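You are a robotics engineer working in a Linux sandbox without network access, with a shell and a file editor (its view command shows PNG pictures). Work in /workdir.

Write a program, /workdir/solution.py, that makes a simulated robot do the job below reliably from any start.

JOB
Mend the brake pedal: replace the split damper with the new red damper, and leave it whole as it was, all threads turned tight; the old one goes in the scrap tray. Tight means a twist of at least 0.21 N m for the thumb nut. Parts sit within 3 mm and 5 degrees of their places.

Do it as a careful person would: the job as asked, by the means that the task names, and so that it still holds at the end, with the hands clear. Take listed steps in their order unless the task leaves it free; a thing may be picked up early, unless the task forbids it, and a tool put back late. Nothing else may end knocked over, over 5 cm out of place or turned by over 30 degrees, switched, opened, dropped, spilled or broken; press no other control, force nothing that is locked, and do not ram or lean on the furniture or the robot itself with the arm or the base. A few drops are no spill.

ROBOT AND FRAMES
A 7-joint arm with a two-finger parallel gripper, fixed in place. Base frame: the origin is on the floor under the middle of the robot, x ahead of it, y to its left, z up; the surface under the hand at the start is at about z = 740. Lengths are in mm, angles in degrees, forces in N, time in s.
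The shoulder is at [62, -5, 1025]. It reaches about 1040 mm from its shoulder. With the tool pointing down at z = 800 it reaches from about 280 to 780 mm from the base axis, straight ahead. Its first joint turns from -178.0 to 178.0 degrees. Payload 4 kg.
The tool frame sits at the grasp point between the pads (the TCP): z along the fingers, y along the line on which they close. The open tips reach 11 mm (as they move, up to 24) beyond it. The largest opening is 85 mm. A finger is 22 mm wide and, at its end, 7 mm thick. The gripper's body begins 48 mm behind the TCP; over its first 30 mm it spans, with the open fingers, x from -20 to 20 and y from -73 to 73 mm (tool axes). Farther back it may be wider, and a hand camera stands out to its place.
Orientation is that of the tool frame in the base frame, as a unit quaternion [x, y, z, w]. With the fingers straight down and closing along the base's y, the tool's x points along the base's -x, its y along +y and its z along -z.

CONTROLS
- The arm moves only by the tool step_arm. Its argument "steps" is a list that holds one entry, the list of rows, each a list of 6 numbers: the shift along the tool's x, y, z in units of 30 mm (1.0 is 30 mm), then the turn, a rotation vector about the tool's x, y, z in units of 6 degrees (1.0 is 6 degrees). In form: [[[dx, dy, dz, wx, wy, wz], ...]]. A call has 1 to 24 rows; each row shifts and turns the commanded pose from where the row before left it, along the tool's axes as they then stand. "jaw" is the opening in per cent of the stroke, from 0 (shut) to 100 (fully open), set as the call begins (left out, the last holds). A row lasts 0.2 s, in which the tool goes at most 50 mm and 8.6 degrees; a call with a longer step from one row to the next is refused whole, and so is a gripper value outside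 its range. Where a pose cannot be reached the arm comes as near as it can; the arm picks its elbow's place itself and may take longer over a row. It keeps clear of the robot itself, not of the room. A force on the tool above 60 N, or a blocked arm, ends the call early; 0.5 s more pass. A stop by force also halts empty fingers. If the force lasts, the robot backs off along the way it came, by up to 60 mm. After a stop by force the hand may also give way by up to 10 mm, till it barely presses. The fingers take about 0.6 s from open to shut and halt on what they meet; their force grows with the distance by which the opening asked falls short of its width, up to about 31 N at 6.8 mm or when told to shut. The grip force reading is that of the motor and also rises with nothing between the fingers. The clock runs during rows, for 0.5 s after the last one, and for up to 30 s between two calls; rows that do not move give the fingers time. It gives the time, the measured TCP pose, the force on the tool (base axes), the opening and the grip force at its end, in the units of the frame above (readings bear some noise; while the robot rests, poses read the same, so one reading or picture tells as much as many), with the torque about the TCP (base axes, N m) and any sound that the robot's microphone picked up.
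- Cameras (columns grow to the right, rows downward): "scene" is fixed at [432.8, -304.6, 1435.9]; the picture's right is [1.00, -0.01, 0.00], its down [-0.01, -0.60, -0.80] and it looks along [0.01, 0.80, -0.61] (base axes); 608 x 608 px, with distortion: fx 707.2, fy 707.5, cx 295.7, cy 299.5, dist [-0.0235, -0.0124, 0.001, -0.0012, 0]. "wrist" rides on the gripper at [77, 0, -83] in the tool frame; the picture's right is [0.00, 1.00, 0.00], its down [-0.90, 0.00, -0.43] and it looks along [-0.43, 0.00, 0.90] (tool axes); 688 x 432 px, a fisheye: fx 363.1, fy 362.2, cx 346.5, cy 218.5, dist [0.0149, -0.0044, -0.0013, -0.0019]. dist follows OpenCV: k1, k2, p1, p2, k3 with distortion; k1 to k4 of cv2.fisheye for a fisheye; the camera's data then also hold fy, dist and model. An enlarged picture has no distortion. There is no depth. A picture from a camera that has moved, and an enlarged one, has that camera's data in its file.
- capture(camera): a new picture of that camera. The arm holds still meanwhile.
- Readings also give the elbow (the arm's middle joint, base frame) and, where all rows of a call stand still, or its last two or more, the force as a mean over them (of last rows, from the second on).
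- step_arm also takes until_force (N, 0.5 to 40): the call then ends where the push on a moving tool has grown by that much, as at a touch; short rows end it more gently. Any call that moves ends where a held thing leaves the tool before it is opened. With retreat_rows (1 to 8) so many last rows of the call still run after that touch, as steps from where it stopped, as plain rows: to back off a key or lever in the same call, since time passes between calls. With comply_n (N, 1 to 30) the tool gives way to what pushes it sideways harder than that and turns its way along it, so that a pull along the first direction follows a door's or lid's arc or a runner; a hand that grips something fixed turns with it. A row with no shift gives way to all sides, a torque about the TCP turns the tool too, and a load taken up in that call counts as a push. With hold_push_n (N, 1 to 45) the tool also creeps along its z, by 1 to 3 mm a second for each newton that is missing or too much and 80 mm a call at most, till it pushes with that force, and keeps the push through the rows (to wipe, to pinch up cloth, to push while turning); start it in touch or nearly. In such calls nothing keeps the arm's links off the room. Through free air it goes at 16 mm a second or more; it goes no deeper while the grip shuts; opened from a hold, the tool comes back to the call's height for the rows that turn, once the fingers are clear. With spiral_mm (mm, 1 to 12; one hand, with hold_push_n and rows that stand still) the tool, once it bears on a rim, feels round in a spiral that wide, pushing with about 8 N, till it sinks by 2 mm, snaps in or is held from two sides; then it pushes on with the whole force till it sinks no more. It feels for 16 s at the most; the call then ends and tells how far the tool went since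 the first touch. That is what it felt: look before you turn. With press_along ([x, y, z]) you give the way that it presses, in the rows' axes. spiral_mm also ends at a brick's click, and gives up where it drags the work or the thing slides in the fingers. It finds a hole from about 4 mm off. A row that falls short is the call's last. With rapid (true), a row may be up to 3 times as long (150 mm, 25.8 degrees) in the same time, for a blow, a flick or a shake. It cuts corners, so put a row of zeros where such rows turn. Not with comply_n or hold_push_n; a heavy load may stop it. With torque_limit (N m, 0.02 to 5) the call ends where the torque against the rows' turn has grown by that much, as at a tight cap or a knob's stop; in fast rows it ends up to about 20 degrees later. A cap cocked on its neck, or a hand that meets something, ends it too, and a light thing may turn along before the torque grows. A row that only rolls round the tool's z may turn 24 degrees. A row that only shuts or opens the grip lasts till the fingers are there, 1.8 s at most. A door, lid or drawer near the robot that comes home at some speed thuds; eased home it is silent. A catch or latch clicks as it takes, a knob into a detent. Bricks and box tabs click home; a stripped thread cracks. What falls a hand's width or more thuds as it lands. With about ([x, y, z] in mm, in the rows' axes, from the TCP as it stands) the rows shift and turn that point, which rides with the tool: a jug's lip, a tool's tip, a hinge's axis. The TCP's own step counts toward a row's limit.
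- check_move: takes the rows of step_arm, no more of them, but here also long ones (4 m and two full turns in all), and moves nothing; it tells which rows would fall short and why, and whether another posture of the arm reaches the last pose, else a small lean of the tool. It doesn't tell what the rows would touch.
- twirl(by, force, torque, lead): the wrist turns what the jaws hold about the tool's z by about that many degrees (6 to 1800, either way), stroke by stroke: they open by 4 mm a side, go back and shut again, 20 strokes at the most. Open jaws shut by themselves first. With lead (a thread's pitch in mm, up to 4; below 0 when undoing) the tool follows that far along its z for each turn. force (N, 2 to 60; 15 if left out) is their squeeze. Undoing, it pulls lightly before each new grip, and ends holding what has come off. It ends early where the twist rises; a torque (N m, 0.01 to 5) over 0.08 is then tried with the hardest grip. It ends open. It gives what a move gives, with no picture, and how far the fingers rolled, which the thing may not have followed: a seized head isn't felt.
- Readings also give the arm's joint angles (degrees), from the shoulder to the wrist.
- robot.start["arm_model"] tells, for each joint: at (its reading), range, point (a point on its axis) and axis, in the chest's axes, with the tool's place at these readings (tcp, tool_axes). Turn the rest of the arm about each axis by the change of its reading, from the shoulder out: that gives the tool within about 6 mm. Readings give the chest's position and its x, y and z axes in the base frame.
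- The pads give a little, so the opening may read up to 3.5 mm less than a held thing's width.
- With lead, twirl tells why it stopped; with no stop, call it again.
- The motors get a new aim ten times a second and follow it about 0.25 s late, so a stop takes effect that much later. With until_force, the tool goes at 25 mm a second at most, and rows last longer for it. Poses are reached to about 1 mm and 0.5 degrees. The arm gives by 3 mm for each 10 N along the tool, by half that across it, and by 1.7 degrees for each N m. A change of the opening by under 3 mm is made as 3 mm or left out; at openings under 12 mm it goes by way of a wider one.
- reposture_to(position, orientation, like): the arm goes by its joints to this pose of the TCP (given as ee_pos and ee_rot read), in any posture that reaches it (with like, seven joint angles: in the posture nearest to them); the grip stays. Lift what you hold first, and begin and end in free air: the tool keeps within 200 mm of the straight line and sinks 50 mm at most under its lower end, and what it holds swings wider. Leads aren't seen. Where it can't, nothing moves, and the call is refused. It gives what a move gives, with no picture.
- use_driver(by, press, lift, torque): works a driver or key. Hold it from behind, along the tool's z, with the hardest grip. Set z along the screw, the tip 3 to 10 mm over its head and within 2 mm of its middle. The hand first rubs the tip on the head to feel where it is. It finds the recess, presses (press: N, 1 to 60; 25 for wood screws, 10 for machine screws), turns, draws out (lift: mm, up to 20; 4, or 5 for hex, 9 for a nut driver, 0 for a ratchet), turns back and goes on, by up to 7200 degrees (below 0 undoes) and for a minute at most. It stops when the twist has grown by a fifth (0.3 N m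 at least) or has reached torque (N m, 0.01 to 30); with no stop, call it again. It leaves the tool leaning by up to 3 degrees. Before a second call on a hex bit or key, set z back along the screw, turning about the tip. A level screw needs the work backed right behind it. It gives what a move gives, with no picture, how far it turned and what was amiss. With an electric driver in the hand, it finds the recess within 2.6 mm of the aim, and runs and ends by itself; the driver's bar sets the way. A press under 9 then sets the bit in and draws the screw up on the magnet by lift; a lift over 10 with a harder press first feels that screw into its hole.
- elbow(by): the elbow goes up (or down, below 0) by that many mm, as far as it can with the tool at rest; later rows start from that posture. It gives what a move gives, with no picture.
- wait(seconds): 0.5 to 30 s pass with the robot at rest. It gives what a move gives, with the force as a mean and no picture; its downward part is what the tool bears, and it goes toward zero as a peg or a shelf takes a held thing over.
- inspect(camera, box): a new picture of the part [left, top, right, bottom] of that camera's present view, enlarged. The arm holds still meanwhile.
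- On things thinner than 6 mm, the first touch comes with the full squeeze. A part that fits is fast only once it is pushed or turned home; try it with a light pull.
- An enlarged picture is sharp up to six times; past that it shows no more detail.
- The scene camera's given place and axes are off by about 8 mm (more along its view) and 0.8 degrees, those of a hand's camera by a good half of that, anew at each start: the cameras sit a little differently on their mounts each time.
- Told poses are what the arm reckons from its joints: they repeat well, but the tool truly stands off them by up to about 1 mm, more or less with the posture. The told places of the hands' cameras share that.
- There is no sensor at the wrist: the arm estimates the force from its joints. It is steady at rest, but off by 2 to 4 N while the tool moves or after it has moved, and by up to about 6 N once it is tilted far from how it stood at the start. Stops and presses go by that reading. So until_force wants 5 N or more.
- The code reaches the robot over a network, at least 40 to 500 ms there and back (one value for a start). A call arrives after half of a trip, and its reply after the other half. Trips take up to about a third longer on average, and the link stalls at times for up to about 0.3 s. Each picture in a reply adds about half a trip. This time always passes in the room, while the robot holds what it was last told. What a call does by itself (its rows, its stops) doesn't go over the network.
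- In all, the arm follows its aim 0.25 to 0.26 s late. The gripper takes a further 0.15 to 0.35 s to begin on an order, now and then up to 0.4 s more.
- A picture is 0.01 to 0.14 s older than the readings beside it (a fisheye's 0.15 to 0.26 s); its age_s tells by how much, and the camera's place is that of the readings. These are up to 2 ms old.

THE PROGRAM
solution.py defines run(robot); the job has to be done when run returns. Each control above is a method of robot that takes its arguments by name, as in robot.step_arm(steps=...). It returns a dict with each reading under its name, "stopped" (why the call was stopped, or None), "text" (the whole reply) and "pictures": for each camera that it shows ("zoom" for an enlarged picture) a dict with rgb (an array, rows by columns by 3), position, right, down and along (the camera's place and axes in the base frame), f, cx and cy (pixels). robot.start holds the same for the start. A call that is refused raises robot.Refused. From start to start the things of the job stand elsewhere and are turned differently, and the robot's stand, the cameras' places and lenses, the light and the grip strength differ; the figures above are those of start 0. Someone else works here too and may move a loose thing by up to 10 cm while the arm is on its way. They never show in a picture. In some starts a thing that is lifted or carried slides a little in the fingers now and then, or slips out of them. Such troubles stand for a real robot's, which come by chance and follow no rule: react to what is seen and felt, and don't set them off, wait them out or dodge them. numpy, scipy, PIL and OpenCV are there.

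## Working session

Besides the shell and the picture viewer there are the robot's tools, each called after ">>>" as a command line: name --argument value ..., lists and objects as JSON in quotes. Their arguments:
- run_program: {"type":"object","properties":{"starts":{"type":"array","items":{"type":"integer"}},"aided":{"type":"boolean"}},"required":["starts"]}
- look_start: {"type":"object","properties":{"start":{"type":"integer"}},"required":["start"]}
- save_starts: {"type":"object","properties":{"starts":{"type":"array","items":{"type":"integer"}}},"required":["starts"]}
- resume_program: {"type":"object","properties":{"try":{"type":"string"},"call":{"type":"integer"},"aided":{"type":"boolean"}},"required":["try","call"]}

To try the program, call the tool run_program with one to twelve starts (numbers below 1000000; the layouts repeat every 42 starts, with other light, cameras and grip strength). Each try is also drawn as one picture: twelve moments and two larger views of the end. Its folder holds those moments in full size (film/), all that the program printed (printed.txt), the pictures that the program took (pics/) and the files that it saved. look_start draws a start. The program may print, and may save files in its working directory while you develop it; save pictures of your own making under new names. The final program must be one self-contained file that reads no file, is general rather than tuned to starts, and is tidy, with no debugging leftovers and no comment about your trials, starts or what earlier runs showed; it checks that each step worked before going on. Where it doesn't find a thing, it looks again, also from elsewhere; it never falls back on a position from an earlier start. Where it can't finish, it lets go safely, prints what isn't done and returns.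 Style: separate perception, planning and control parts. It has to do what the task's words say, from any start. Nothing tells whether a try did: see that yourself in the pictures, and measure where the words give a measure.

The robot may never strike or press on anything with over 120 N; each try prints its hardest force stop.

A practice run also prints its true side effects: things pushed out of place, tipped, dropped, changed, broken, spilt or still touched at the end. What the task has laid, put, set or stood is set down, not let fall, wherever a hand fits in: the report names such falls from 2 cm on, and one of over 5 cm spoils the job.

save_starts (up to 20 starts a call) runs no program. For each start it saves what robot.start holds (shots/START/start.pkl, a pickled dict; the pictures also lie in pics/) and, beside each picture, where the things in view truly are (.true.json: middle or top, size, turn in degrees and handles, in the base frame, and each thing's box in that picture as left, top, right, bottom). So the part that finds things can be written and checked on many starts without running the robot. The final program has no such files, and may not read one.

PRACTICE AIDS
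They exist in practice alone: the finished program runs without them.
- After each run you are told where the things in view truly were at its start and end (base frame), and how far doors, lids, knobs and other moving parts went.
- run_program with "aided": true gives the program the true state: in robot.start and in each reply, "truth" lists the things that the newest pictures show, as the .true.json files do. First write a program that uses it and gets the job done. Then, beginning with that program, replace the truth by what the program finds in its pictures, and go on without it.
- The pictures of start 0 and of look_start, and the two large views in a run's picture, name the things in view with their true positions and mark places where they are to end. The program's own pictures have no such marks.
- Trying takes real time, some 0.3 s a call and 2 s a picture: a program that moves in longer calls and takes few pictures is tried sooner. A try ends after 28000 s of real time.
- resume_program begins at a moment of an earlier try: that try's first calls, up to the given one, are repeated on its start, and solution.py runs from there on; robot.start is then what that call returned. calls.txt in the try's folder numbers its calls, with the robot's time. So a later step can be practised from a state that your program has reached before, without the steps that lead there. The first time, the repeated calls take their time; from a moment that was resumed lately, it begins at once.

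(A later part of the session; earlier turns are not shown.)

```bash
cd /workdir && sed -n 1011,1480p solution.py
```

```text
    if faults([first, last]) == 0:
        return [first, last]
    detours = [[first, *detour(inward, upward, tilt_share), last] for upward in (0.0, 110.0)
               for inward in (0.0, 80.0, 160.0) for tilt_share in (1.0, 0.0)]
    return min([[first, last], *detours], key=faults)


def plan_route(bench, start, goal, hold):
    """The poses that lead to the goal; straight there if it is right above or below."""
    if (level_distance(goal.position, start.position) < 10.0
            and np.hypot(goal.swing - start.swing, goal.tilt - start.tilt) < 8.0):
        return [goal]
    route = hold and low_route(bench, start, goal, hold) or high_route(bench, start, goal)
    return [pose for pose in route if pose not in (start, goal)] + [goal]


def overhead_view(bench, place, offset=0.0, z=TRAVEL_Z):
    """A pose from which the camera looks straight down on the place, or on a point by the
    offset short of it, so that a held part doesn't hide it."""
    for height in (z, TALL_Z + 60.0):
        for heading in handy_headings(place, RING_TILT):
            view = pose_placing(CAMERA_IN_TOOL, place - offset * direction(heading), heading,
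                                RING_TILT).at_height(height)
            if within_reach(view) and bench.headroom(view) > 20.0:
                return view
    return survey_view(azimuth_of(place))


def plan_grip(bench, ring):
    """The best grip on a loose ring, or None. Best is one that suits the rod, or that
    lets a lying ring be stood up; the others only serve to fetch it into the open."""
    if ring.upright:
        headings = easy_heading(ring.centre) + np.arange(-180.0, 180.0, 6.0)
        ways = [(heading, tilt, 0.0) for heading in headings for tilt in (RING_TILT, 25.0, 12.0)]
    else:
        headings = azimuth_of(ring.axis) + np.arange(0.0, 360.0, 90.0)
        ways = [(heading, tilt, 0.0) for heading in headings[::2] for tilt in (50.0, -40.0)]
        end_on = PAD_HALF_WIDTH + ring.part.height / 2 - 7.0
        ways += [(heading, 0.0, side * end_on) for heading in headings[::2] for side in (-1, 1)]
    ways += [(heading, 0.0, overhang) for heading in headings for overhang in (-6.0, 0.0, 6.0)]

    def effort(heading, tilt, overhang, spare):
        direct = tilt == rod_tilt(ring.part) if ring.upright else tilt != 0
        return (awkwardness(ring.centre, heading, tilt) + (0.0 if direct else 150.0)
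                + 12.0 * abs(overhang) - spare)

    best, least_cost = None, np.inf
    for way in sorted(((*way, spare) for way in ways for spare in (22.0, 12.0, 7.0, 4.0)),
                      key=lambda way: effort(*way)):
        if effort(*way) > least_cost:
            break
        grip = make_grip(ring, *way)
        if is_workable(grip.pose):
            gap = bench.clearance(grip.pose, grip.opening, ring)
            cost = effort(*way) + 40.0 * max(0.0, 7.0 - min(gap, way[-1]))
            if gap > 0.5 and cost < least_cost:
                best, least_cost = grip, cost
    return best


def resting_pose(bench, hold, foot):
    """The easiest pose, or None, at which the held part rests on that place with the
    hand well clear of everything."""
    for heading in handy_headings(foot, hold.resting_tilt):
        pose = hold.resting_on(foot, heading)
        if bench.admits(pose, hold.width + 22.0, hold.ring_at(pose), 8.0):
            return pose
    return None


def rod_grip(bench, part, lift):
    """The grip on a part of the stack, higher than its place by the lift, or None."""
    ring = standing(part, bench.seat(bench.stack.index(part)) + lift * UP)
    for heading in handy_headings(ring.centre, rod_tilt(part)):
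        grip = make_grip(ring, heading, rod_tilt(part))
        if bench.admits(grip.pose, grip.opening, ring, 5.0):
            return grip
    return None


def scrap_pose(bench, hold):
    """The pose that sets the held part down as near the tray's middle as may be, or None."""
    feet = places_around(at_height(bench.tray.origin, TRAY_FLOOR_Z), 25.0, 12.0)
    poses = (resting_pose(bench, hold, foot)
             for foot in feet[np.argsort(level_distance(feet, bench.tray.origin))])
    return next(filter(None, poses), None)


def rod_hold(part):
    """How a part is held when it comes off the rod."""
    return make_grip(standing(part, np.zeros(3)), 0.0, rod_tilt(part)).hold


def easy_grip(bench, ring, margin):
    """The handiest grip that suits the rod, if it keeps that margin; else None."""
    grip = make_grip(ring, easy_heading(ring.centre), rod_tilt(ring.part))
    return grip if bench.admits(grip.pose, grip.opening, ring, margin) else None


def tipping_grip(bench, ring, margin=1.0):
    """The grip with which a ring is tipped forward by a quarter turn where it is, always
    the same way round the robot; None if it does not keep that margin."""
    heading = azimuth_of(ring.centre) + 90.0
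    if not ring.upright:
        heading = azimuth_of(ring.axis * np.sign(ring.axis @ direction(heading)))
    grip = make_grip(ring, heading, 50.0)
    hold = replace(grip.hold, resting_tilt=-40.0)
    if all(bench.admits(pose, grip.opening, ring, margin)
           for pose in (grip.pose, hold.resting_on(ring.foot, heading))):
        return replace(grip, hold=hold)
    return None


def parking_pose(bench, hold, next_grip):
    """The handiest open place on the table that leaves ample room for the next grip on the
    held part, and the pose that sets it down there; both None if there is none."""
    spots = places_around(at_height(bench.rod_tip, TABLE_Z), 600.0, 15.0)
    ground = bench.ground
    gaps = np.min([block.gap_in_plan(spots) for block in bench.blocks(hold.part)], axis=0)
    edge_gaps = ground.read(ground.edge_gap, spots)
    usable = ((gaps > 48.0) & (ground.read(ground.room, spots) > 40.0) & (edge_gaps > 45.0)
              & (ground.read(ground.tall_gap, spots) > 70.0))
    costs = (level_distance(spots, bench.rod_tip) + 2.0 * np.maximum(0.0, 130.0 - edge_gaps)
             + 2.0 * np.maximum(0.0, np.abs(level_distance(spots) - 510.0) - 110.0)
             + 8.0 * np.maximum(0.0, 56.0 - gaps)
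             + sum(500.0 * (level_distance(spots, snag) < 80.0) for snag in bench.snags))
    for spot in spots[usable][np.argsort(costs[usable])]:
        if next_grip(bench, standing(hold.part, spot), 12.0):
            pose = resting_pose(bench, hold, spot)
            if pose:
                return spot, pose
    return None, None


# ======================================================================================
# Control
# ======================================================================================

ROW_SHIFT, ROW_TURN, ROWS_PER_CALL = 30.0, 6.0, 24
STILL_ROW = [0.0] * 6
SLOW, BRISK = 1.5, 5.0           # row lengths for moves that may end in a touch


class Unfinished(Exception):
    """The job cannot be taken any further."""


class Setback(Exception):
    """A step has gone wrong, and may be tried again."""


class Arm:
    """Moves the arm by poses, works the gripper and takes the hand camera's pictures.

    Rows start from the commanded pose, which no reading gives. So the arm keeps its own
    account of it, the aim, and draws that toward the measured pose after free moves."""

    def __init__(self, robot, bench):
        self.robot, self.bench = robot, bench
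        self.reading = robot.start
        self.mount = np.zeros(6)
        self.hold = None
        self._aim_at_measured()

    @property
    def position(self):
        return np.array(self.reading["ee_pos"], float)

    @property
    def axes(self):
        return Rotation.from_quat(self.reading["ee_rot"]).as_matrix()

    @property
    def opening(self):
        return float(self.reading["gripper_width"])

    @property
    def grip_force(self):
        return float(self.reading["grasp_force"])

    @property
    def measured_pose(self):
        return pose_at(self.position, self.pose.heading, self.pose.tilt, self.pose.swing)

    def _aim_at_measured(self):
        self.aim_position, self.aim_axes = self.position, self.axes
        x, y, z = self.aim_axes.T
        ahead = unit(np.cross(UP, y))
        joints = self.reading["joint angles"]
        swing = joints[0] - joints[2] - joints[4] + joints[6] - azimuth_of(self.position)
        self.pose = pose_at(self.position, azimuth_of(ahead),
                            np.degrees(np.arctan2(z @ ahead, x @ ahead)),
                            np.clip(swing, -120.0, 120.0))

    def _blend_aim(self):
        self.aim_position = self.aim_position + 0.5 * (self.position - self.aim_position)
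        miss = Rotation.from_matrix(self.aim_axes.T @ self.axes).as_rotvec()
        self.aim_axes = self.aim_axes @ Rotation.from_rotvec(0.3 * miss).as_matrix()

    def _call(self, control, **arguments):
        try:
            self.reading = control(**arguments)
        except self.robot.Refused as refusal:
            self._aim_at_measured()
            raise Setback(f"a move was refused ({refusal})") from refusal
        return self.reading["stopped"] or ""

    def _step(self, rows, **options):
        stop = self._call(self.robot.step_arm, steps=[rows], **options)
        if self.hold and "left the tool" in stop:
            self._aim_at_measured()
            self.give_up_hold()
        return stop

    def _row_to(self, pose):
        """The row that takes the aim to the pose; the aim moves on."""
        shift = (pose.position - self.aim_position) @ self.aim_axes
        turn = Rotation.from_matrix(self.aim_axes.T @ pose.axes).as_rotvec(degrees=True)
        self.aim_position, self.aim_axes, self.pose = pose.position, pose.axes, pose
        return [*map(float, shift / ROW_SHIFT), *map(float, turn / ROW_TURN)]

    def _level_jaws(self):
        """Takes out a roll of the jaws, such as a move that fell short may have left."""
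        turn = Rotation.from_matrix(self.aim_axes.T @ self.pose.axes).as_rotvec(degrees=True)
        count = min(int(np.linalg.norm(turn) / 3.5), ROWS_PER_CALL)
        if count:
            self.aim_axes = self.pose.axes
            self._step([[0.0, 0.0, 0.0, *map(float, turn / count / ROW_TURN)]] * count)

    def _follow(self, path, **options):
        """Runs along the poses; gives why it stopped short, if it did."""
        self._level_jaws()
        for first in range(0, len(path), ROWS_PER_CALL):
            leg = path[first:first + ROWS_PER_CALL]
            stop = self._step([self._row_to(pose) for pose in leg], **options)
            if stop:
                return stop
            if np.linalg.norm(self.position - leg[-1].position) > 8.0:
                return "the arm fell short"
        return ""

    def move(self, goal, opening=None):
        """Moves through free air, starting and ending softly; gives whether it arrived."""
        start = self.pose
        fine = [start.toward(goal, share) for share in np.linspace(0.0, 1.0, 9)]
        length = sum(np.linalg.norm(b.position - a.position) for a, b in zip(fine, fine[1:]))
        turn = np.hypot(goal.heading - start.heading, goal.tilt - start.tilt)
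        stride = 16.0 if self.hold else 28.0
        shares = np.linspace(0.0, 1.0, 3 + int(max(length / stride, turn / 5.2)))[1:]
        path = [start.toward(goal, share) for share in shares ** 2 * (3 - 2 * shares)]
        options = {} if opening is None else {"jaw": jaw_setting(opening)}
        if self._follow(path + [goal], **options):
            self._aim_at_measured()
            return False
        self._blend_aim()
        return True

    def feel_to(self, z, force, row_length):
        """Moves straight up or down to that height, unless the push on the tool grows by
        the force first; gives whether it did."""
        start = self.pose
        count = 1 + int(abs(z - start.position[2]) / row_length)
        heights = np.linspace(start.position[2], z, count + 1)[1:]
        stop = self._follow([start.at_height(h) for h in heights], until_force=force)
        if "row's line" in stop:
            self.pose = start.at_height(self.position[2])
            self.aim_position = self.pose.position
        elif stop:
            self._aim_at_measured()
        return bool(stop)

    def lower_to(self, z):
        """Lowers the hand until what it holds bears on something, which it should at that
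        height; gives how far above the height it ends."""
        if self.pose.position[2] > z + 20.0:
            self.feel_to(z + 15.0, 8.0, BRISK)
        for force in (6.0, 9.0):
            self.feel_to(z - 4.0, force, SLOW)
            if self.position[2] < z + 2.0:
                break
        if self.pose.position[2] < self.position[2] - 1.0:
            self.move(self.pose.at_height(self.position[2]))
        return self.position[2] - z

    def rise(self):
        if self.pose.position[2] < TRAVEL_Z - 1.0 and not self.move(self.pose.at_height(TRAVEL_Z)):
            raise Setback("the arm could not be raised")

    def travel(self, goal, opening=None):
        """Goes to the goal by a clear way; the opening is taken up meanwhile."""
        for pose in plan_route(self.bench, self.pose, goal, self.hold):
            if not self.move(pose, opening):
                self.rise()
                self.reposture(survey_view(azimuth_of(self.position)))
                raise Setback("the arm was held up on its way")

    def reposture(self, goal):
        """Goes to the goal by its joints, into the posture with the elbow up."""
        elbow_up = [azimuth_of(goal.position), 25.0, 0.0, 65.0, -20.0, 90.0, float(goal.swing)]
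        self._call(self.robot.reposture_to, position=goal.position.tolist(),
                   orientation=Rotation.from_matrix(goal.axes).as_quat().tolist(), like=elbow_up)
        self._aim_at_measured()

    def unfold(self, goal):
        """Like reposture, by way of a stretched arm if the mast is in the way."""
        with suppress(Setback):
            return self.reposture(goal)
        for place in (self.reading["elbow"], goal.position):
            self.reposture(stretched_pose(azimuth_of(place - SHOULDER)))
        self.reposture(goal)

    def raise_elbow(self):
        if abs(self.reading["joint angles"][2]) > 30.0:
            self._call(self.robot.elbow, by=300.0)
            self._aim_at_measured()

    def set_opening(self, opening):
        self._step([STILL_ROW], jaw=jaw_setting(opening))
        self._step([STILL_ROW])

    def grip(self, hold):
        """Closes on a part, on rubber only so far that it stays round; gives whether the
        fingers have stopped at the part's width."""
        for opening in (hold.width - 1.7, hold.width - 2.5) if hold.part.rubber else (0.0,):
            self.set_opening(opening)
            if -3.2 < self.opening - hold.width < 2.2 and self.grip_force > 1.5:
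                self.hold = hold
                return True
            self.set_opening(hold.width + 7.0)
        return False

    def release(self, opening):
        self.hold = None
        self.set_opening(opening)

    def give_up_hold(self):
        """Takes note that the held part has slipped out, and that it fell about here."""
        hold = self.hold
        self.bench.loose[hold.part] = standing(hold.part, at_height(self.position, TABLE_Z))
        self.release(hold.width + 7.0)
        raise Setback(f"the {hold.part.name} slipped out of the fingers")

    def twirl(self, by, torque):
        """Turns the nut under the fingers; gives how far, and why it stopped."""
        stop = self._call(self.robot.twirl, by=by, force=20.0, torque=torque,
                          lead=float(np.copysign(THREAD_PITCH, by)))
        self._aim_at_measured()
        return abs(self.reading["fingers rolled"]), stop

    def look(self):
        """A picture from the hand camera, with the fingers left out."""
        picture = Picture(self.robot.capture(camera="wrist")["pictures"]["wrist"], self.mount)
        for piece in finger_pieces(min(self.opening, FULL_OPENING)):
            picture.hide(self.position + piece @ self.axes.T)
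        return picture

    def look_closer(self, picture, place, reach):
        """An enlarged picture of what lies within reach of a place in the present one."""
        size = np.array(picture.free.shape[::-1])
        half = min(reach / picture.camera.pixel_size(place), size.min() / 2)
        middle = np.clip(picture.camera.project(place), half, size - half)
        box = [int(edge) for edge in (*(middle - half), *(middle + half))]
        return Picture(self.robot.inspect(camera="wrist", box=box)["pictures"]["zoom"], self.mount)


def jaw_setting(opening):
    """The gripper's order, in per cent, for an opening in mm."""
    return float(np.clip(100.0 * (opening - 0.3) / FULL_OPENING, 0.0, 100.0))


# ======================================================================================
# Looking for things
# ======================================================================================

SURE_BOX, FAIR_BOX = 0.82, 0.68      # scores from which a find is beyond doubt, or likely
SURE_RING, FAIR_RING = 0.57, 0.3
STRAY = 130.0                        # how far from its last place a thing is looked for first


class Scout:
    """Takes the hand camera to where it is needed and keeps the bench up to date."""

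    def __init__(self, arm, bench, scene_camera):
        self.arm, self.bench = arm, bench
        self.trims = 0
        eye, sight = np.array(scene_camera["position"]), np.array(scene_camera["along"])
        self.facing = azimuth_of(eye + sight * (TABLE_Z - eye[2]) / sight[2])

    def look_from(self, view, opening=FULL_OPENING):
        self.arm.travel(view, None if self.arm.hold else opening)
        picture = self.arm.look()
        self.bench.ground.add(picture)
        return picture

    def scan_from(self, view, opening=FULL_OPENING):
        return self.masked(self.look_from(view, opening))

    def masked(self, picture):
        """The picture, with the lever, rod and stack left out, pedal and tray marked."""
        bench = self.bench
        for top, radius in ((bench.seat(len(bench.stack)), 15.0), (bench.rod_tip, 6.0)):
            picture.hide(np.concatenate([end + circle(radius, 12) for end in (bench.seat(0), top)]),
                         margin=1)
        for box in PEDAL_LEVER:
            picture.hide(bench.pedal.block(*box).corners())
        for block in bench.fixed_blocks():
            picture.mark_known(block.corners())
        return picture

    def update_ground(self):
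        self.bench.ground.digest(self.bench.fixed_blocks())

    def survey(self):
        """Finds the pedal, calibrates the camera on it, maps the table and finds the rest."""
        arm, bench = self.arm, self.bench
        bench.ground = GroundMap()
        first_view = survey_views(self.facing)[0].raised(50.0)
        arm.move(arm.pose.at_height(first_view.position[2]), FULL_OPENING)
        arm.unfold(first_view)
        overviews = self.find_pedal(survey_views(self.facing), least_views=4)
        self.update_ground()
        close_ups = self.calibrate()
        bench.ground = GroundMap()
        for picture in overviews + close_ups:
            picture.camera = Camera(picture.camera.data, arm.mount)
            bench.ground.add(picture)
        pedal, _ = best_found(find_pedal(picture, bench.rod_tip, 150.0) for picture in overviews)
        bench.pedal = replace(bench.pedal, turn=pedal.turn)
        bench.tray, _ = best_found(find_tray(picture, picture.camera.eye, 550.0)
                                   for picture in overviews)
        self.update_ground()
        self.locate_tray()
        red, _ = best_found(self.find(self.masked(picture), RED_DAMPER, picture.camera.eye, 550.0)
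                            for picture in overviews)
        if red:
            bench.loose[RED_DAMPER] = red
        self.locate(RED_DAMPER)

    def find_pedal(self, views, least_views=1):
        """Looks from the views until the pedal is found; gives the pictures."""
        pictures, finds = [], []
        for view in views:
            pictures.append(self.look_from(view))
            finds.append(find_pedal(pictures[-1], pictures[-1].camera.eye, 550.0))
            pedal, score = best_found(finds)
            if score > SURE_BOX and len(pictures) >= least_views:
                break
        if score < FAIR_BOX:
            raise Unfinished("the pedal was not found")
        self.bench.pedal = pedal
        return pictures

    def calibrate(self):
        """Works out the camera's mount, and the rod's place, from views of the rod's tip;
        gives the pictures."""
        bench = self.bench
        pictures, sightings = [], []
        for view in calibration_views(bench.rod_tip):
            pictures.append(self.look_from(view))
            camera, tip = pictures[-1].camera, self.find_tip(pictures[-1], 25.0)
            if tip is not None:
                sightings.append((camera.data, camera.project(tip)))
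        while len(sightings) >= 4:
            mount, tip, misses = calibrate_mount(sightings, bench.rod_tip)
            if misses.max() < 2.0:
                self.arm.mount, self.trims = mount, 0
                bench.move_rod_to(tip)
                return pictures
            del sightings[misses.argmax()]
```

```bash
cd /workdir && sed -n 1481,1936p solution.py
```

```text
        raise Setback("the rod's tip was not seen plainly enough to calibrate the camera")

    def find_tip(self, picture, reach):
        near = self.bench.rod_tip
        return find_rod_tip(self.arm.look_closer(picture, near, reach + 8.0), near, reach)

    def sight_rod(self, view, opening=FULL_OPENING):
        """Corrects the rod's place from that view, or else from above; gives the picture.
        If the rod is not there, looks for the pedal afresh."""
        bench = self.bench
        from_above = overhead_view(bench, bench.rod_tip, 45.0 if self.arm.hold else 0.0)
        for view, reach in ((view, 8.0), (from_above, 20.0)):
            picture = self.look_from(view, opening)
            tip = self.find_tip(picture, reach)
            if tip is not None:
                bench.move_rod_to(tip)
                return picture
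        self.find_pedal([survey_view(azimuth_of(bench.rod_tip)), *survey_views(self.facing)])
        self.update_ground()
        raise Setback("the rod was not where it had been")

    def misfit(self, part, level):
        """How far from its resting place at that level of the stack the part seems to sit,
        seen aslant so that its height counts too; infinite if it is not there."""
        bench = self.bench
        picture = self.look_from(overhead_view(bench, bench.rod_tip, 80.0))
        tip = self.find_tip(picture, 8.0)
        expected = standing(part, at_height(bench.rod_tip if tip is None else tip,
                                            bench.seat(level)[2] + part.rest))
        seen, score = refind_ring(picture, expected, 7.0)
        return level_distance(seen.centre, expected.centre) if score > FAIR_RING else np.inf

    def nut_is_down(self):
        """Whether the rod's tip shows aslant, which it doesn't while the nut sits high."""
        picture = self.look_from(overhead_view(self.bench, self.bench.rod_tip, 80.0))
        return self.find_tip(picture, 8.0) is not None

    def check_hold(self, picture):
        """Finds the held part between the fingers; gives whether it still sits as it was
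        taken, and takes over a small shift."""
        arm = self.arm
        expected = arm.hold.ring_at(arm.measured_pose)
        seen, score = find_held(picture, expected)
        if arm.opening < arm.hold.width - 4.0 or (
                seen.part.rubber and arm.grip_force < 1.5 and colour_share(picture, seen) < 0.15):
            arm.give_up_hold()
        sits_true = score > 0.55 and level_distance(seen.centre, expected.centre) < 2.5
        if sits_true:
            arm.hold = arm.hold.found_at(seen.centre, arm.measured_pose)
            self.trim_mount(seen)
        return sits_true

    def trim_mount(self, held):
        """A held part lies midway between the pads. The mean of how far it seems to lie
        to one side corrects the camera's mount."""
        self.trims += 1
        aside = (held.centre - self.arm.position) @ self.arm.axes[:, 1]
        self.arm.mount[0] -= aside / (self.trims + 1)

    def is_bare(self, spot):
        """Whether there is still room for a part and the fingers at the spot."""
        picture = self.scan_from(overhead_view(self.bench, spot, 100.0))
        if picture.likeness("table", places_around(spot, 40.0, 4.0)).mean() > 0.95:
            return True
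        self.bench.ground.forget(spot, 40.0)
        self.follow_strays(picture)
        return False

    def find(self, picture, part, centre, reach):
        step = max(1.5, 3.5 * picture.camera.pixel_size(at_height(centre, TABLE_Z)))
        return find_part(picture, part, self.bench.resting_places(part, centre, reach, step), step)

    def follow_strays(self, picture):
        """Takes note of loose things that the picture shows to have been moved."""
        bench = self.bench
        tray_corners = bench.tray.to_room(lattice((-50, 50), (-40, 40), TRAY_RIM_Z - 10.0))
        if picture.likeness("table", tray_corners).max() > 0.8:
            self.locate_tray()
        for part, ring in list(bench.loose.items()):
            if picture.likeness("table", ring.centre + circle(6.0, 6)).mean() > 0.5:
                moved, score = self.find(picture, part, ring.centre, STRAY)
                if score > SURE_RING:
                    bench.loose[part] = moved
        self.update_ground()

    def locate_tray(self):
        """Finds the tray in a view that is aimed at it, as a part view gives a false fit."""
        bench = self.bench
        searches = iter(survey_views(self.facing))
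        tray = bench.tray
        for _ in range(12):
            view = (overhead_view(bench, tray.origin, 150.0, TRAVEL_Z + 100.0) if tray
                    else next(searches, None))
            if view is None:
                break
            picture = self.scan_from(view)
            seen, score = find_tray(picture, picture.camera.eye, 550.0)
            if score > FAIR_BOX and tray and level_distance(seen.origin, tray.origin) < 15.0:
                bench.tray = seen
                self.update_ground()
                return
            tray = seen if score > FAIR_BOX else None
        raise Unfinished("the scrap tray was not found")

    def review(self):
        """Looks afresh at everything loose."""
        self.locate_tray()
        for part in list(self.bench.loose):
            self.locate(part)

    def locate(self, part):
        """A loose part as it stands or lies now, from a look straight down on it."""
        finds = [(None, 0.0)]
        for place in self.leads(part):
            picture = self.scan_from(overhead_view(self.bench, place, 20.0))
            self.follow_strays(picture)
            finds += [self.find(picture, part, place, reach) for reach in (12.0, STRAY)]
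            ring, score = best_found(finds)
            if score > SURE_RING or (score > FAIR_RING
                                     and level_distance(ring.centre, place) < 12.0):
                break
        ring, score = best_found(finds)
        if score < FAIR_RING:
            raise Unfinished(f"the {part.name} was not found")
        self.bench.loose[part] = ring
        self.update_ground()
        return ring

    def leads(self, part):
        """Places where the part may be: where it was last, then wherever a search round
        that place and over the whole table shows its like."""
        views = survey_views(self.facing)
        if part in self.bench.loose:
            last_place = self.bench.loose[part].centre
            yield last_place
            views = [overhead_view(self.bench, last_place + offset, 50.0, TRAVEL_Z + 60.0)
                     for offset in circle(STRAY, 4)] + views
        for view in views:
            picture = self.scan_from(view)
            ring, score = self.find(picture, part, picture.camera.eye, 450.0)
            if score > FAIR_RING:
                yield ring.centre


# ======================================================================================
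# The job
# ======================================================================================

ATTEMPTS = 7
TIGHTENING_TORQUE = 0.35         # N m; the job asks for at least 0.21


class Job:
    """The steps of the repair. Each starts with an empty hand, checks its own result, and
    raises Setback if it has to be tried again."""

    def __init__(self, robot):
        self.bench = Bench()
        self.arm = Arm(robot, self.bench)
        self.scout = Scout(self.arm, self.bench, robot.start["pictures"]["scene"])
        self.scrapped = self.tight = False

    def mend(self):
        self.persist(self.scout.survey)
        for part in (NUT, *reversed(UPPER_RINGS)):
            self.persist(self.put_aside, part)
        self.persist(self.scrap_old_damper)
        for part in (RED_DAMPER, *UPPER_RINGS):
            self.persist(self.fit, part)
        self.persist(self.screw_nut_on)
        self.persist(self.scrap_old_damper)
        self.arm.travel(survey_view(self.scout.facing), FULL_OPENING)

    def persist(self, step, *arguments):
        for attempt in range(ATTEMPTS):
            try:
                self.recover()
                if attempt in (2, 4) and self.bench.tray:
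                    self.scout.review()
                return step(*arguments)
            except Setback as setback:
                print(f"Trying again: {setback}.")
        raise Unfinished(f"a step failed {ATTEMPTS} times")

    def recover(self):
        """Empties the hand, and sees whether a part that slipped has stayed on the rod."""
        bench = self.bench
        self.arm.rise()
        if self.arm.hold:
            self.park()
        for part, ring in list(bench.loose.items()):
            if (level_distance(ring.centre, bench.rod_tip) < 40.0
                    and self.scout.misfit(part, len(bench.stack)) < 7.0):
                bench.put_on_rod(part)

    def put_aside(self, part):
        if part in self.bench.stack:
            pose = self.find_room(rod_hold(part))
            self.take_off(part)
            self.set_down(pose)
        elif not self.bench.stands_clear(self.scout.locate(part)):
            self.pick_up(part)
            self.park()

    def scrap_old_damper(self):
        bench, scout = self.bench, self.scout
        self.scrapped = False
        scout.locate_tray()
        if SPLIT_DAMPER in bench.stack:
            self.take_off(SPLIT_DAMPER)
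        elif bench.in_tray(scout.locate(SPLIT_DAMPER)):
            self.scrapped = True
            return
        else:
            self.pick_up_standing(SPLIT_DAMPER)
        pose = scrap_pose(bench, self.arm.hold)
        if pose is None:
            raise Setback("there is no way into the scrap tray")
        self.scrapped = bench.in_tray(self.set_down(pose))
        if not self.scrapped:
            raise Setback("the split damper missed the scrap tray")

    def fit(self, part):
        """Puts a loose part on the rod, and checks that it sits on top of the stack."""
        bench = self.bench
        if part not in bench.stack:
            self.pick_up_standing(part)
            self.thread()
        misfit = self.scout.misfit(part, bench.stack.index(part))
        if misfit == np.inf:
            bench.stack.remove(part)
            bench.loose[part] = standing(part, at_height(bench.rod_tip, TABLE_Z))
            raise Setback(f"the {part.name} is not on the rod")
        if misfit > 4.0 + part.rest:
            self.take_off(part)
            raise Setback(f"the {part.name} does not sit in its place")

    def screw_nut_on(self):
        arm = self.arm
        self.fit(NUT)
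        self.reach_down_rod(NUT, lift=THREAD_LENGTH - 1.0)
        for _ in range(10):
            rolled, stop = arm.twirl(1080.0, TIGHTENING_TORQUE)
            holds_firm = "rose to the torque" in stop and rolled < 20.0
            if holds_firm or "nothing" in stop:
                break
        arm.release(NUT.diameter + 22.0)
        arm.rise()
        arm.raise_elbow()
        self.tight = holds_firm and self.scout.nut_is_down()
        if not self.tight:
            self.take_off(NUT)
            raise Setback("the nut has not gone tight on the stack")

    def reach_down_rod(self, part, lift=0.0):
        """Brings the open fingers round the top part of the stack, higher than its place
        by the lift; gives the hold that they will have."""
        arm, bench = self.arm, self.bench
        grip = rod_grip(bench, part, lift)
        if grip:
            self.scout.sight_rod(grip.pose.at_height(TRAVEL_Z), grip.opening)
            grip = rod_grip(bench, part, lift)
        if not grip:
            self.scout.find_pedal(survey_views(self.scout.facing))
            self.scout.update_ground()
            raise Setback("there is no way to the rod")
        arm.travel(grip.pose.at_height(TRAVEL_Z), grip.opening)
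        self.reach_down(grip)
        return grip.hold

    def reach_down(self, grip):
        z = grip.pose.position[2]
        for force in (7.0, 10.0):
            if not self.arm.feel_to(z, force, BRISK) or self.arm.position[2] < z + 2.0:
                return
        raise Setback(f"the fingers met something on their way to the {grip.hold.part.name}")

    def take_off(self, part):
        """Lifts the top part of the stack off the rod."""
        arm, bench = self.arm, self.bench
        hold = self.reach_down_rod(part)
        if part is NUT:
            self.unscrew()
        if not arm.grip(hold):
            arm.move(arm.pose.raised(1.5))
            if not arm.grip(hold):
                raise Setback(f"the fingers did not close on the {part.name}")
        bench.stack.remove(part)
        self.draw_off(seat_z=arm.pose.position[2])

    def unscrew(self):
        """Turns the nut back until it is free, or stands at the end of its thread."""
        for _ in range(8):
            _, stop = self.arm.twirl(-1080.0, 0.6)
            if "come off" in stop or "rose to the torque" in stop:
                return
            if "nothing" in stop:
                break
        self.arm.release(NUT.diameter + 22.0)
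        raise Setback("the nut has not come off")

    def draw_off(self, seat_z):
        """Draws the held part up off the rod. If it sticks, it goes back down to stay."""
        arm = self.arm
        hold = arm.hold
        room_to_slide = max(0.0, hold.part.height - 20.0)
        for force in (9.0, 12.0):
            if not arm.feel_to(TRAVEL_Z + room_to_slide, force, BRISK):
                arm.raise_elbow()
                return
        arm.lower_to(seat_z)
        arm.release(hold.width + 22.0)
        self.bench.put_on_rod(hold.part)
        raise Setback(f"the {hold.part.name} sticks on the rod")

    def pick_up(self, part, choose_grip=plan_grip):
        """Takes a loose part from wherever it is; gives the grip."""
        arm, bench, scout = self.arm, self.bench, self.scout
        ring = scout.locate(part)
        grip = choose_grip(bench, ring)
        if grip:
            picture = scout.scan_from(grip.pose.raised(HOVER), grip.opening)
            ring, score = refind_ring(picture, ring, 6.0)
            if score < FAIR_RING:
                raise Setback(f"the {part.name} has been moved")
            bench.loose[part] = ring
            grip = choose_grip(bench, ring)
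        if not grip:
            raise Setback(f"there is no way to the {part.name}")
        arm.travel(grip.pose.raised(HOVER - 25.0), grip.opening)
        self.reach_down(grip)
        if not arm.grip(grip.hold):
            raise Setback(f"the fingers did not close on the {part.name}")
        del bench.loose[part]
        return grip

    def pick_up_standing(self, part):
        """Takes a loose part as the rod needs it, standing it in the open first if need be."""
        for _ in range(4):
            if self.pick_up(part).suits_rod:
                return
            self.park()
        raise Setback(f"the {part.name} could not be stood up")

    def turn_over(self):
        """Stands the held part on the table the other way up, by two quarter turns."""
        part = self.arm.hold.part
        self.set_down(self.find_room(self.arm.hold, tipping_grip))
        for _ in range(2):
            grip = self.pick_up(part, tipping_grip)
            foot = at_height(grip.hold.ring_at(grip.pose).centre, TABLE_Z)
            self.set_down(grip.hold.resting_on(foot, grip.pose.heading))

    def find_room(self, hold, next_grip=easy_grip):
        """The pose that stands a part so held on an open place, just seen to be bare."""
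        for _ in range(ATTEMPTS):
            spot, pose = parking_pose(self.bench, hold, next_grip)
            if pose is None:
                break
            if self.scout.is_bare(spot):
                return pose
        raise Unfinished(f"there is no room to put the {hold.part.name} down")

    def park(self):
        self.set_down(self.find_room(self.arm.hold))

    def set_down(self, pose):
        """Sets the held part down at that pose; gives it as it is then seen to stand. A part
        that has slid in the fingers touches down early, by nearly its height at most."""
        arm = self.arm
        hold = arm.hold
        arm.travel(pose.raised(max(20.0, hold.part.height)))
        self.scout.check_hold(arm.look())
        if arm.lower_to(pose.position[2]) > max(12.0, hold.part.height - 2.0):
            self.bench.snags.append(pose.position)
            raise Setback(f"something is in the way of the {hold.part.name}")
        self.bench.loose[hold.part] = hold.ring_at(pose)
        arm.release(hold.width + 22.0)
        arm.rise()
        return self.scout.locate(hold.part)

    def thread(self):
        """Slides the held part down the rod as far as it goes, and lets go of it."""
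        arm, bench, scout = self.arm, self.bench, self.scout
        part = arm.hold.part

        def seated_pose():
            pose = resting_pose(bench, arm.hold, bench.seat(len(bench.stack)) + part.rest * UP)
            if pose is None:
                raise Setback("there is no way to the rod")
            return pose

        above = seated_pose().at_height(TRAVEL_Z)
        picture = scout.sight_rod(above.shifted(-40.0 * direction(above.heading)))
        if not scout.check_hold(picture):
            raise Setback(f"the {part.name} has shifted in the fingers")
        seated = seated_pose()
        seat_z = seated.position[2]
        tip_z = seat_z + ROD_TIP_Z - arm.hold.ring_at(seated).foot[2]
        arm.travel(seated.at_height(TRAVEL_Z))
        entered = self.pass_tip(seated.at_height(tip_z), max(tip_z - 10.0, seat_z + 2.0))
        if entered and part.rubber:
            entered = scout.check_hold(arm.look())
        shortfall = arm.lower_to(seat_z) if entered else np.inf
        if shortfall > (4.0 if part is NUT else 12.0):
            self.draw_off(seat_z)
            raise Setback(f"the {part.name} did not go down the rod")
        if part is NUT and shortfall < -2.5:
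            self.draw_off(seat_z)
            self.turn_over()
            raise Setback("the thumb nut slid past its thread, as it does upside down")
        arm.release(part.diameter + 22.0)
        bench.put_on_rod(part)
        arm.rise()

    def pass_tip(self, at_tip, z):
        """Lowers the held part over the rod's tip to that height, trying a little to each
        side if it catches; gives whether it got there."""
        for offset in (np.zeros(3), *circle(1.1, 4)[[0, 2, 1, 3]]):
            self.arm.move(at_tip.shifted(offset + 8.0 * UP))
            if not self.arm.feel_to(z, 7.0, SLOW):
                return True
        return False

    def let_go(self):
        """Sets down what the hand holds, if need be right where it is, and lifts the hand."""
        arm = self.arm
        with suppress(Setback, Unfinished):
            if arm.hold:
                arm.rise()
                self.park()
        with suppress(Setback):
            if arm.hold:
                arm.feel_to(TABLE_Z, 6.0, BRISK)
                arm.release(arm.hold.width + 12.0)
        with suppress(Setback):
            arm.rise()

    def undone(self):
        """What is still to be done, in words."""
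        stack = self.bench.stack
        jobs = [] if self.scrapped else ["the split damper is not in the scrap tray"]
        jobs += [f"the {part.name} is not on the rod"
                 for part in (RED_DAMPER, *UPPER_RINGS, NUT) if part not in stack]
        return jobs + ([] if self.tight else ["the thumb nut has not been tightened"])


def run(robot):
    job = Job(robot)
    try:
        job.mend()
    except (Unfinished, Setback) as trouble:
        print(f"Stopping: {trouble}.")
        job.let_go()
    undone = job.undone()
    print("Not done: " + "; ".join(undone) + "." if undone else "The brake pedal is mended.")
```

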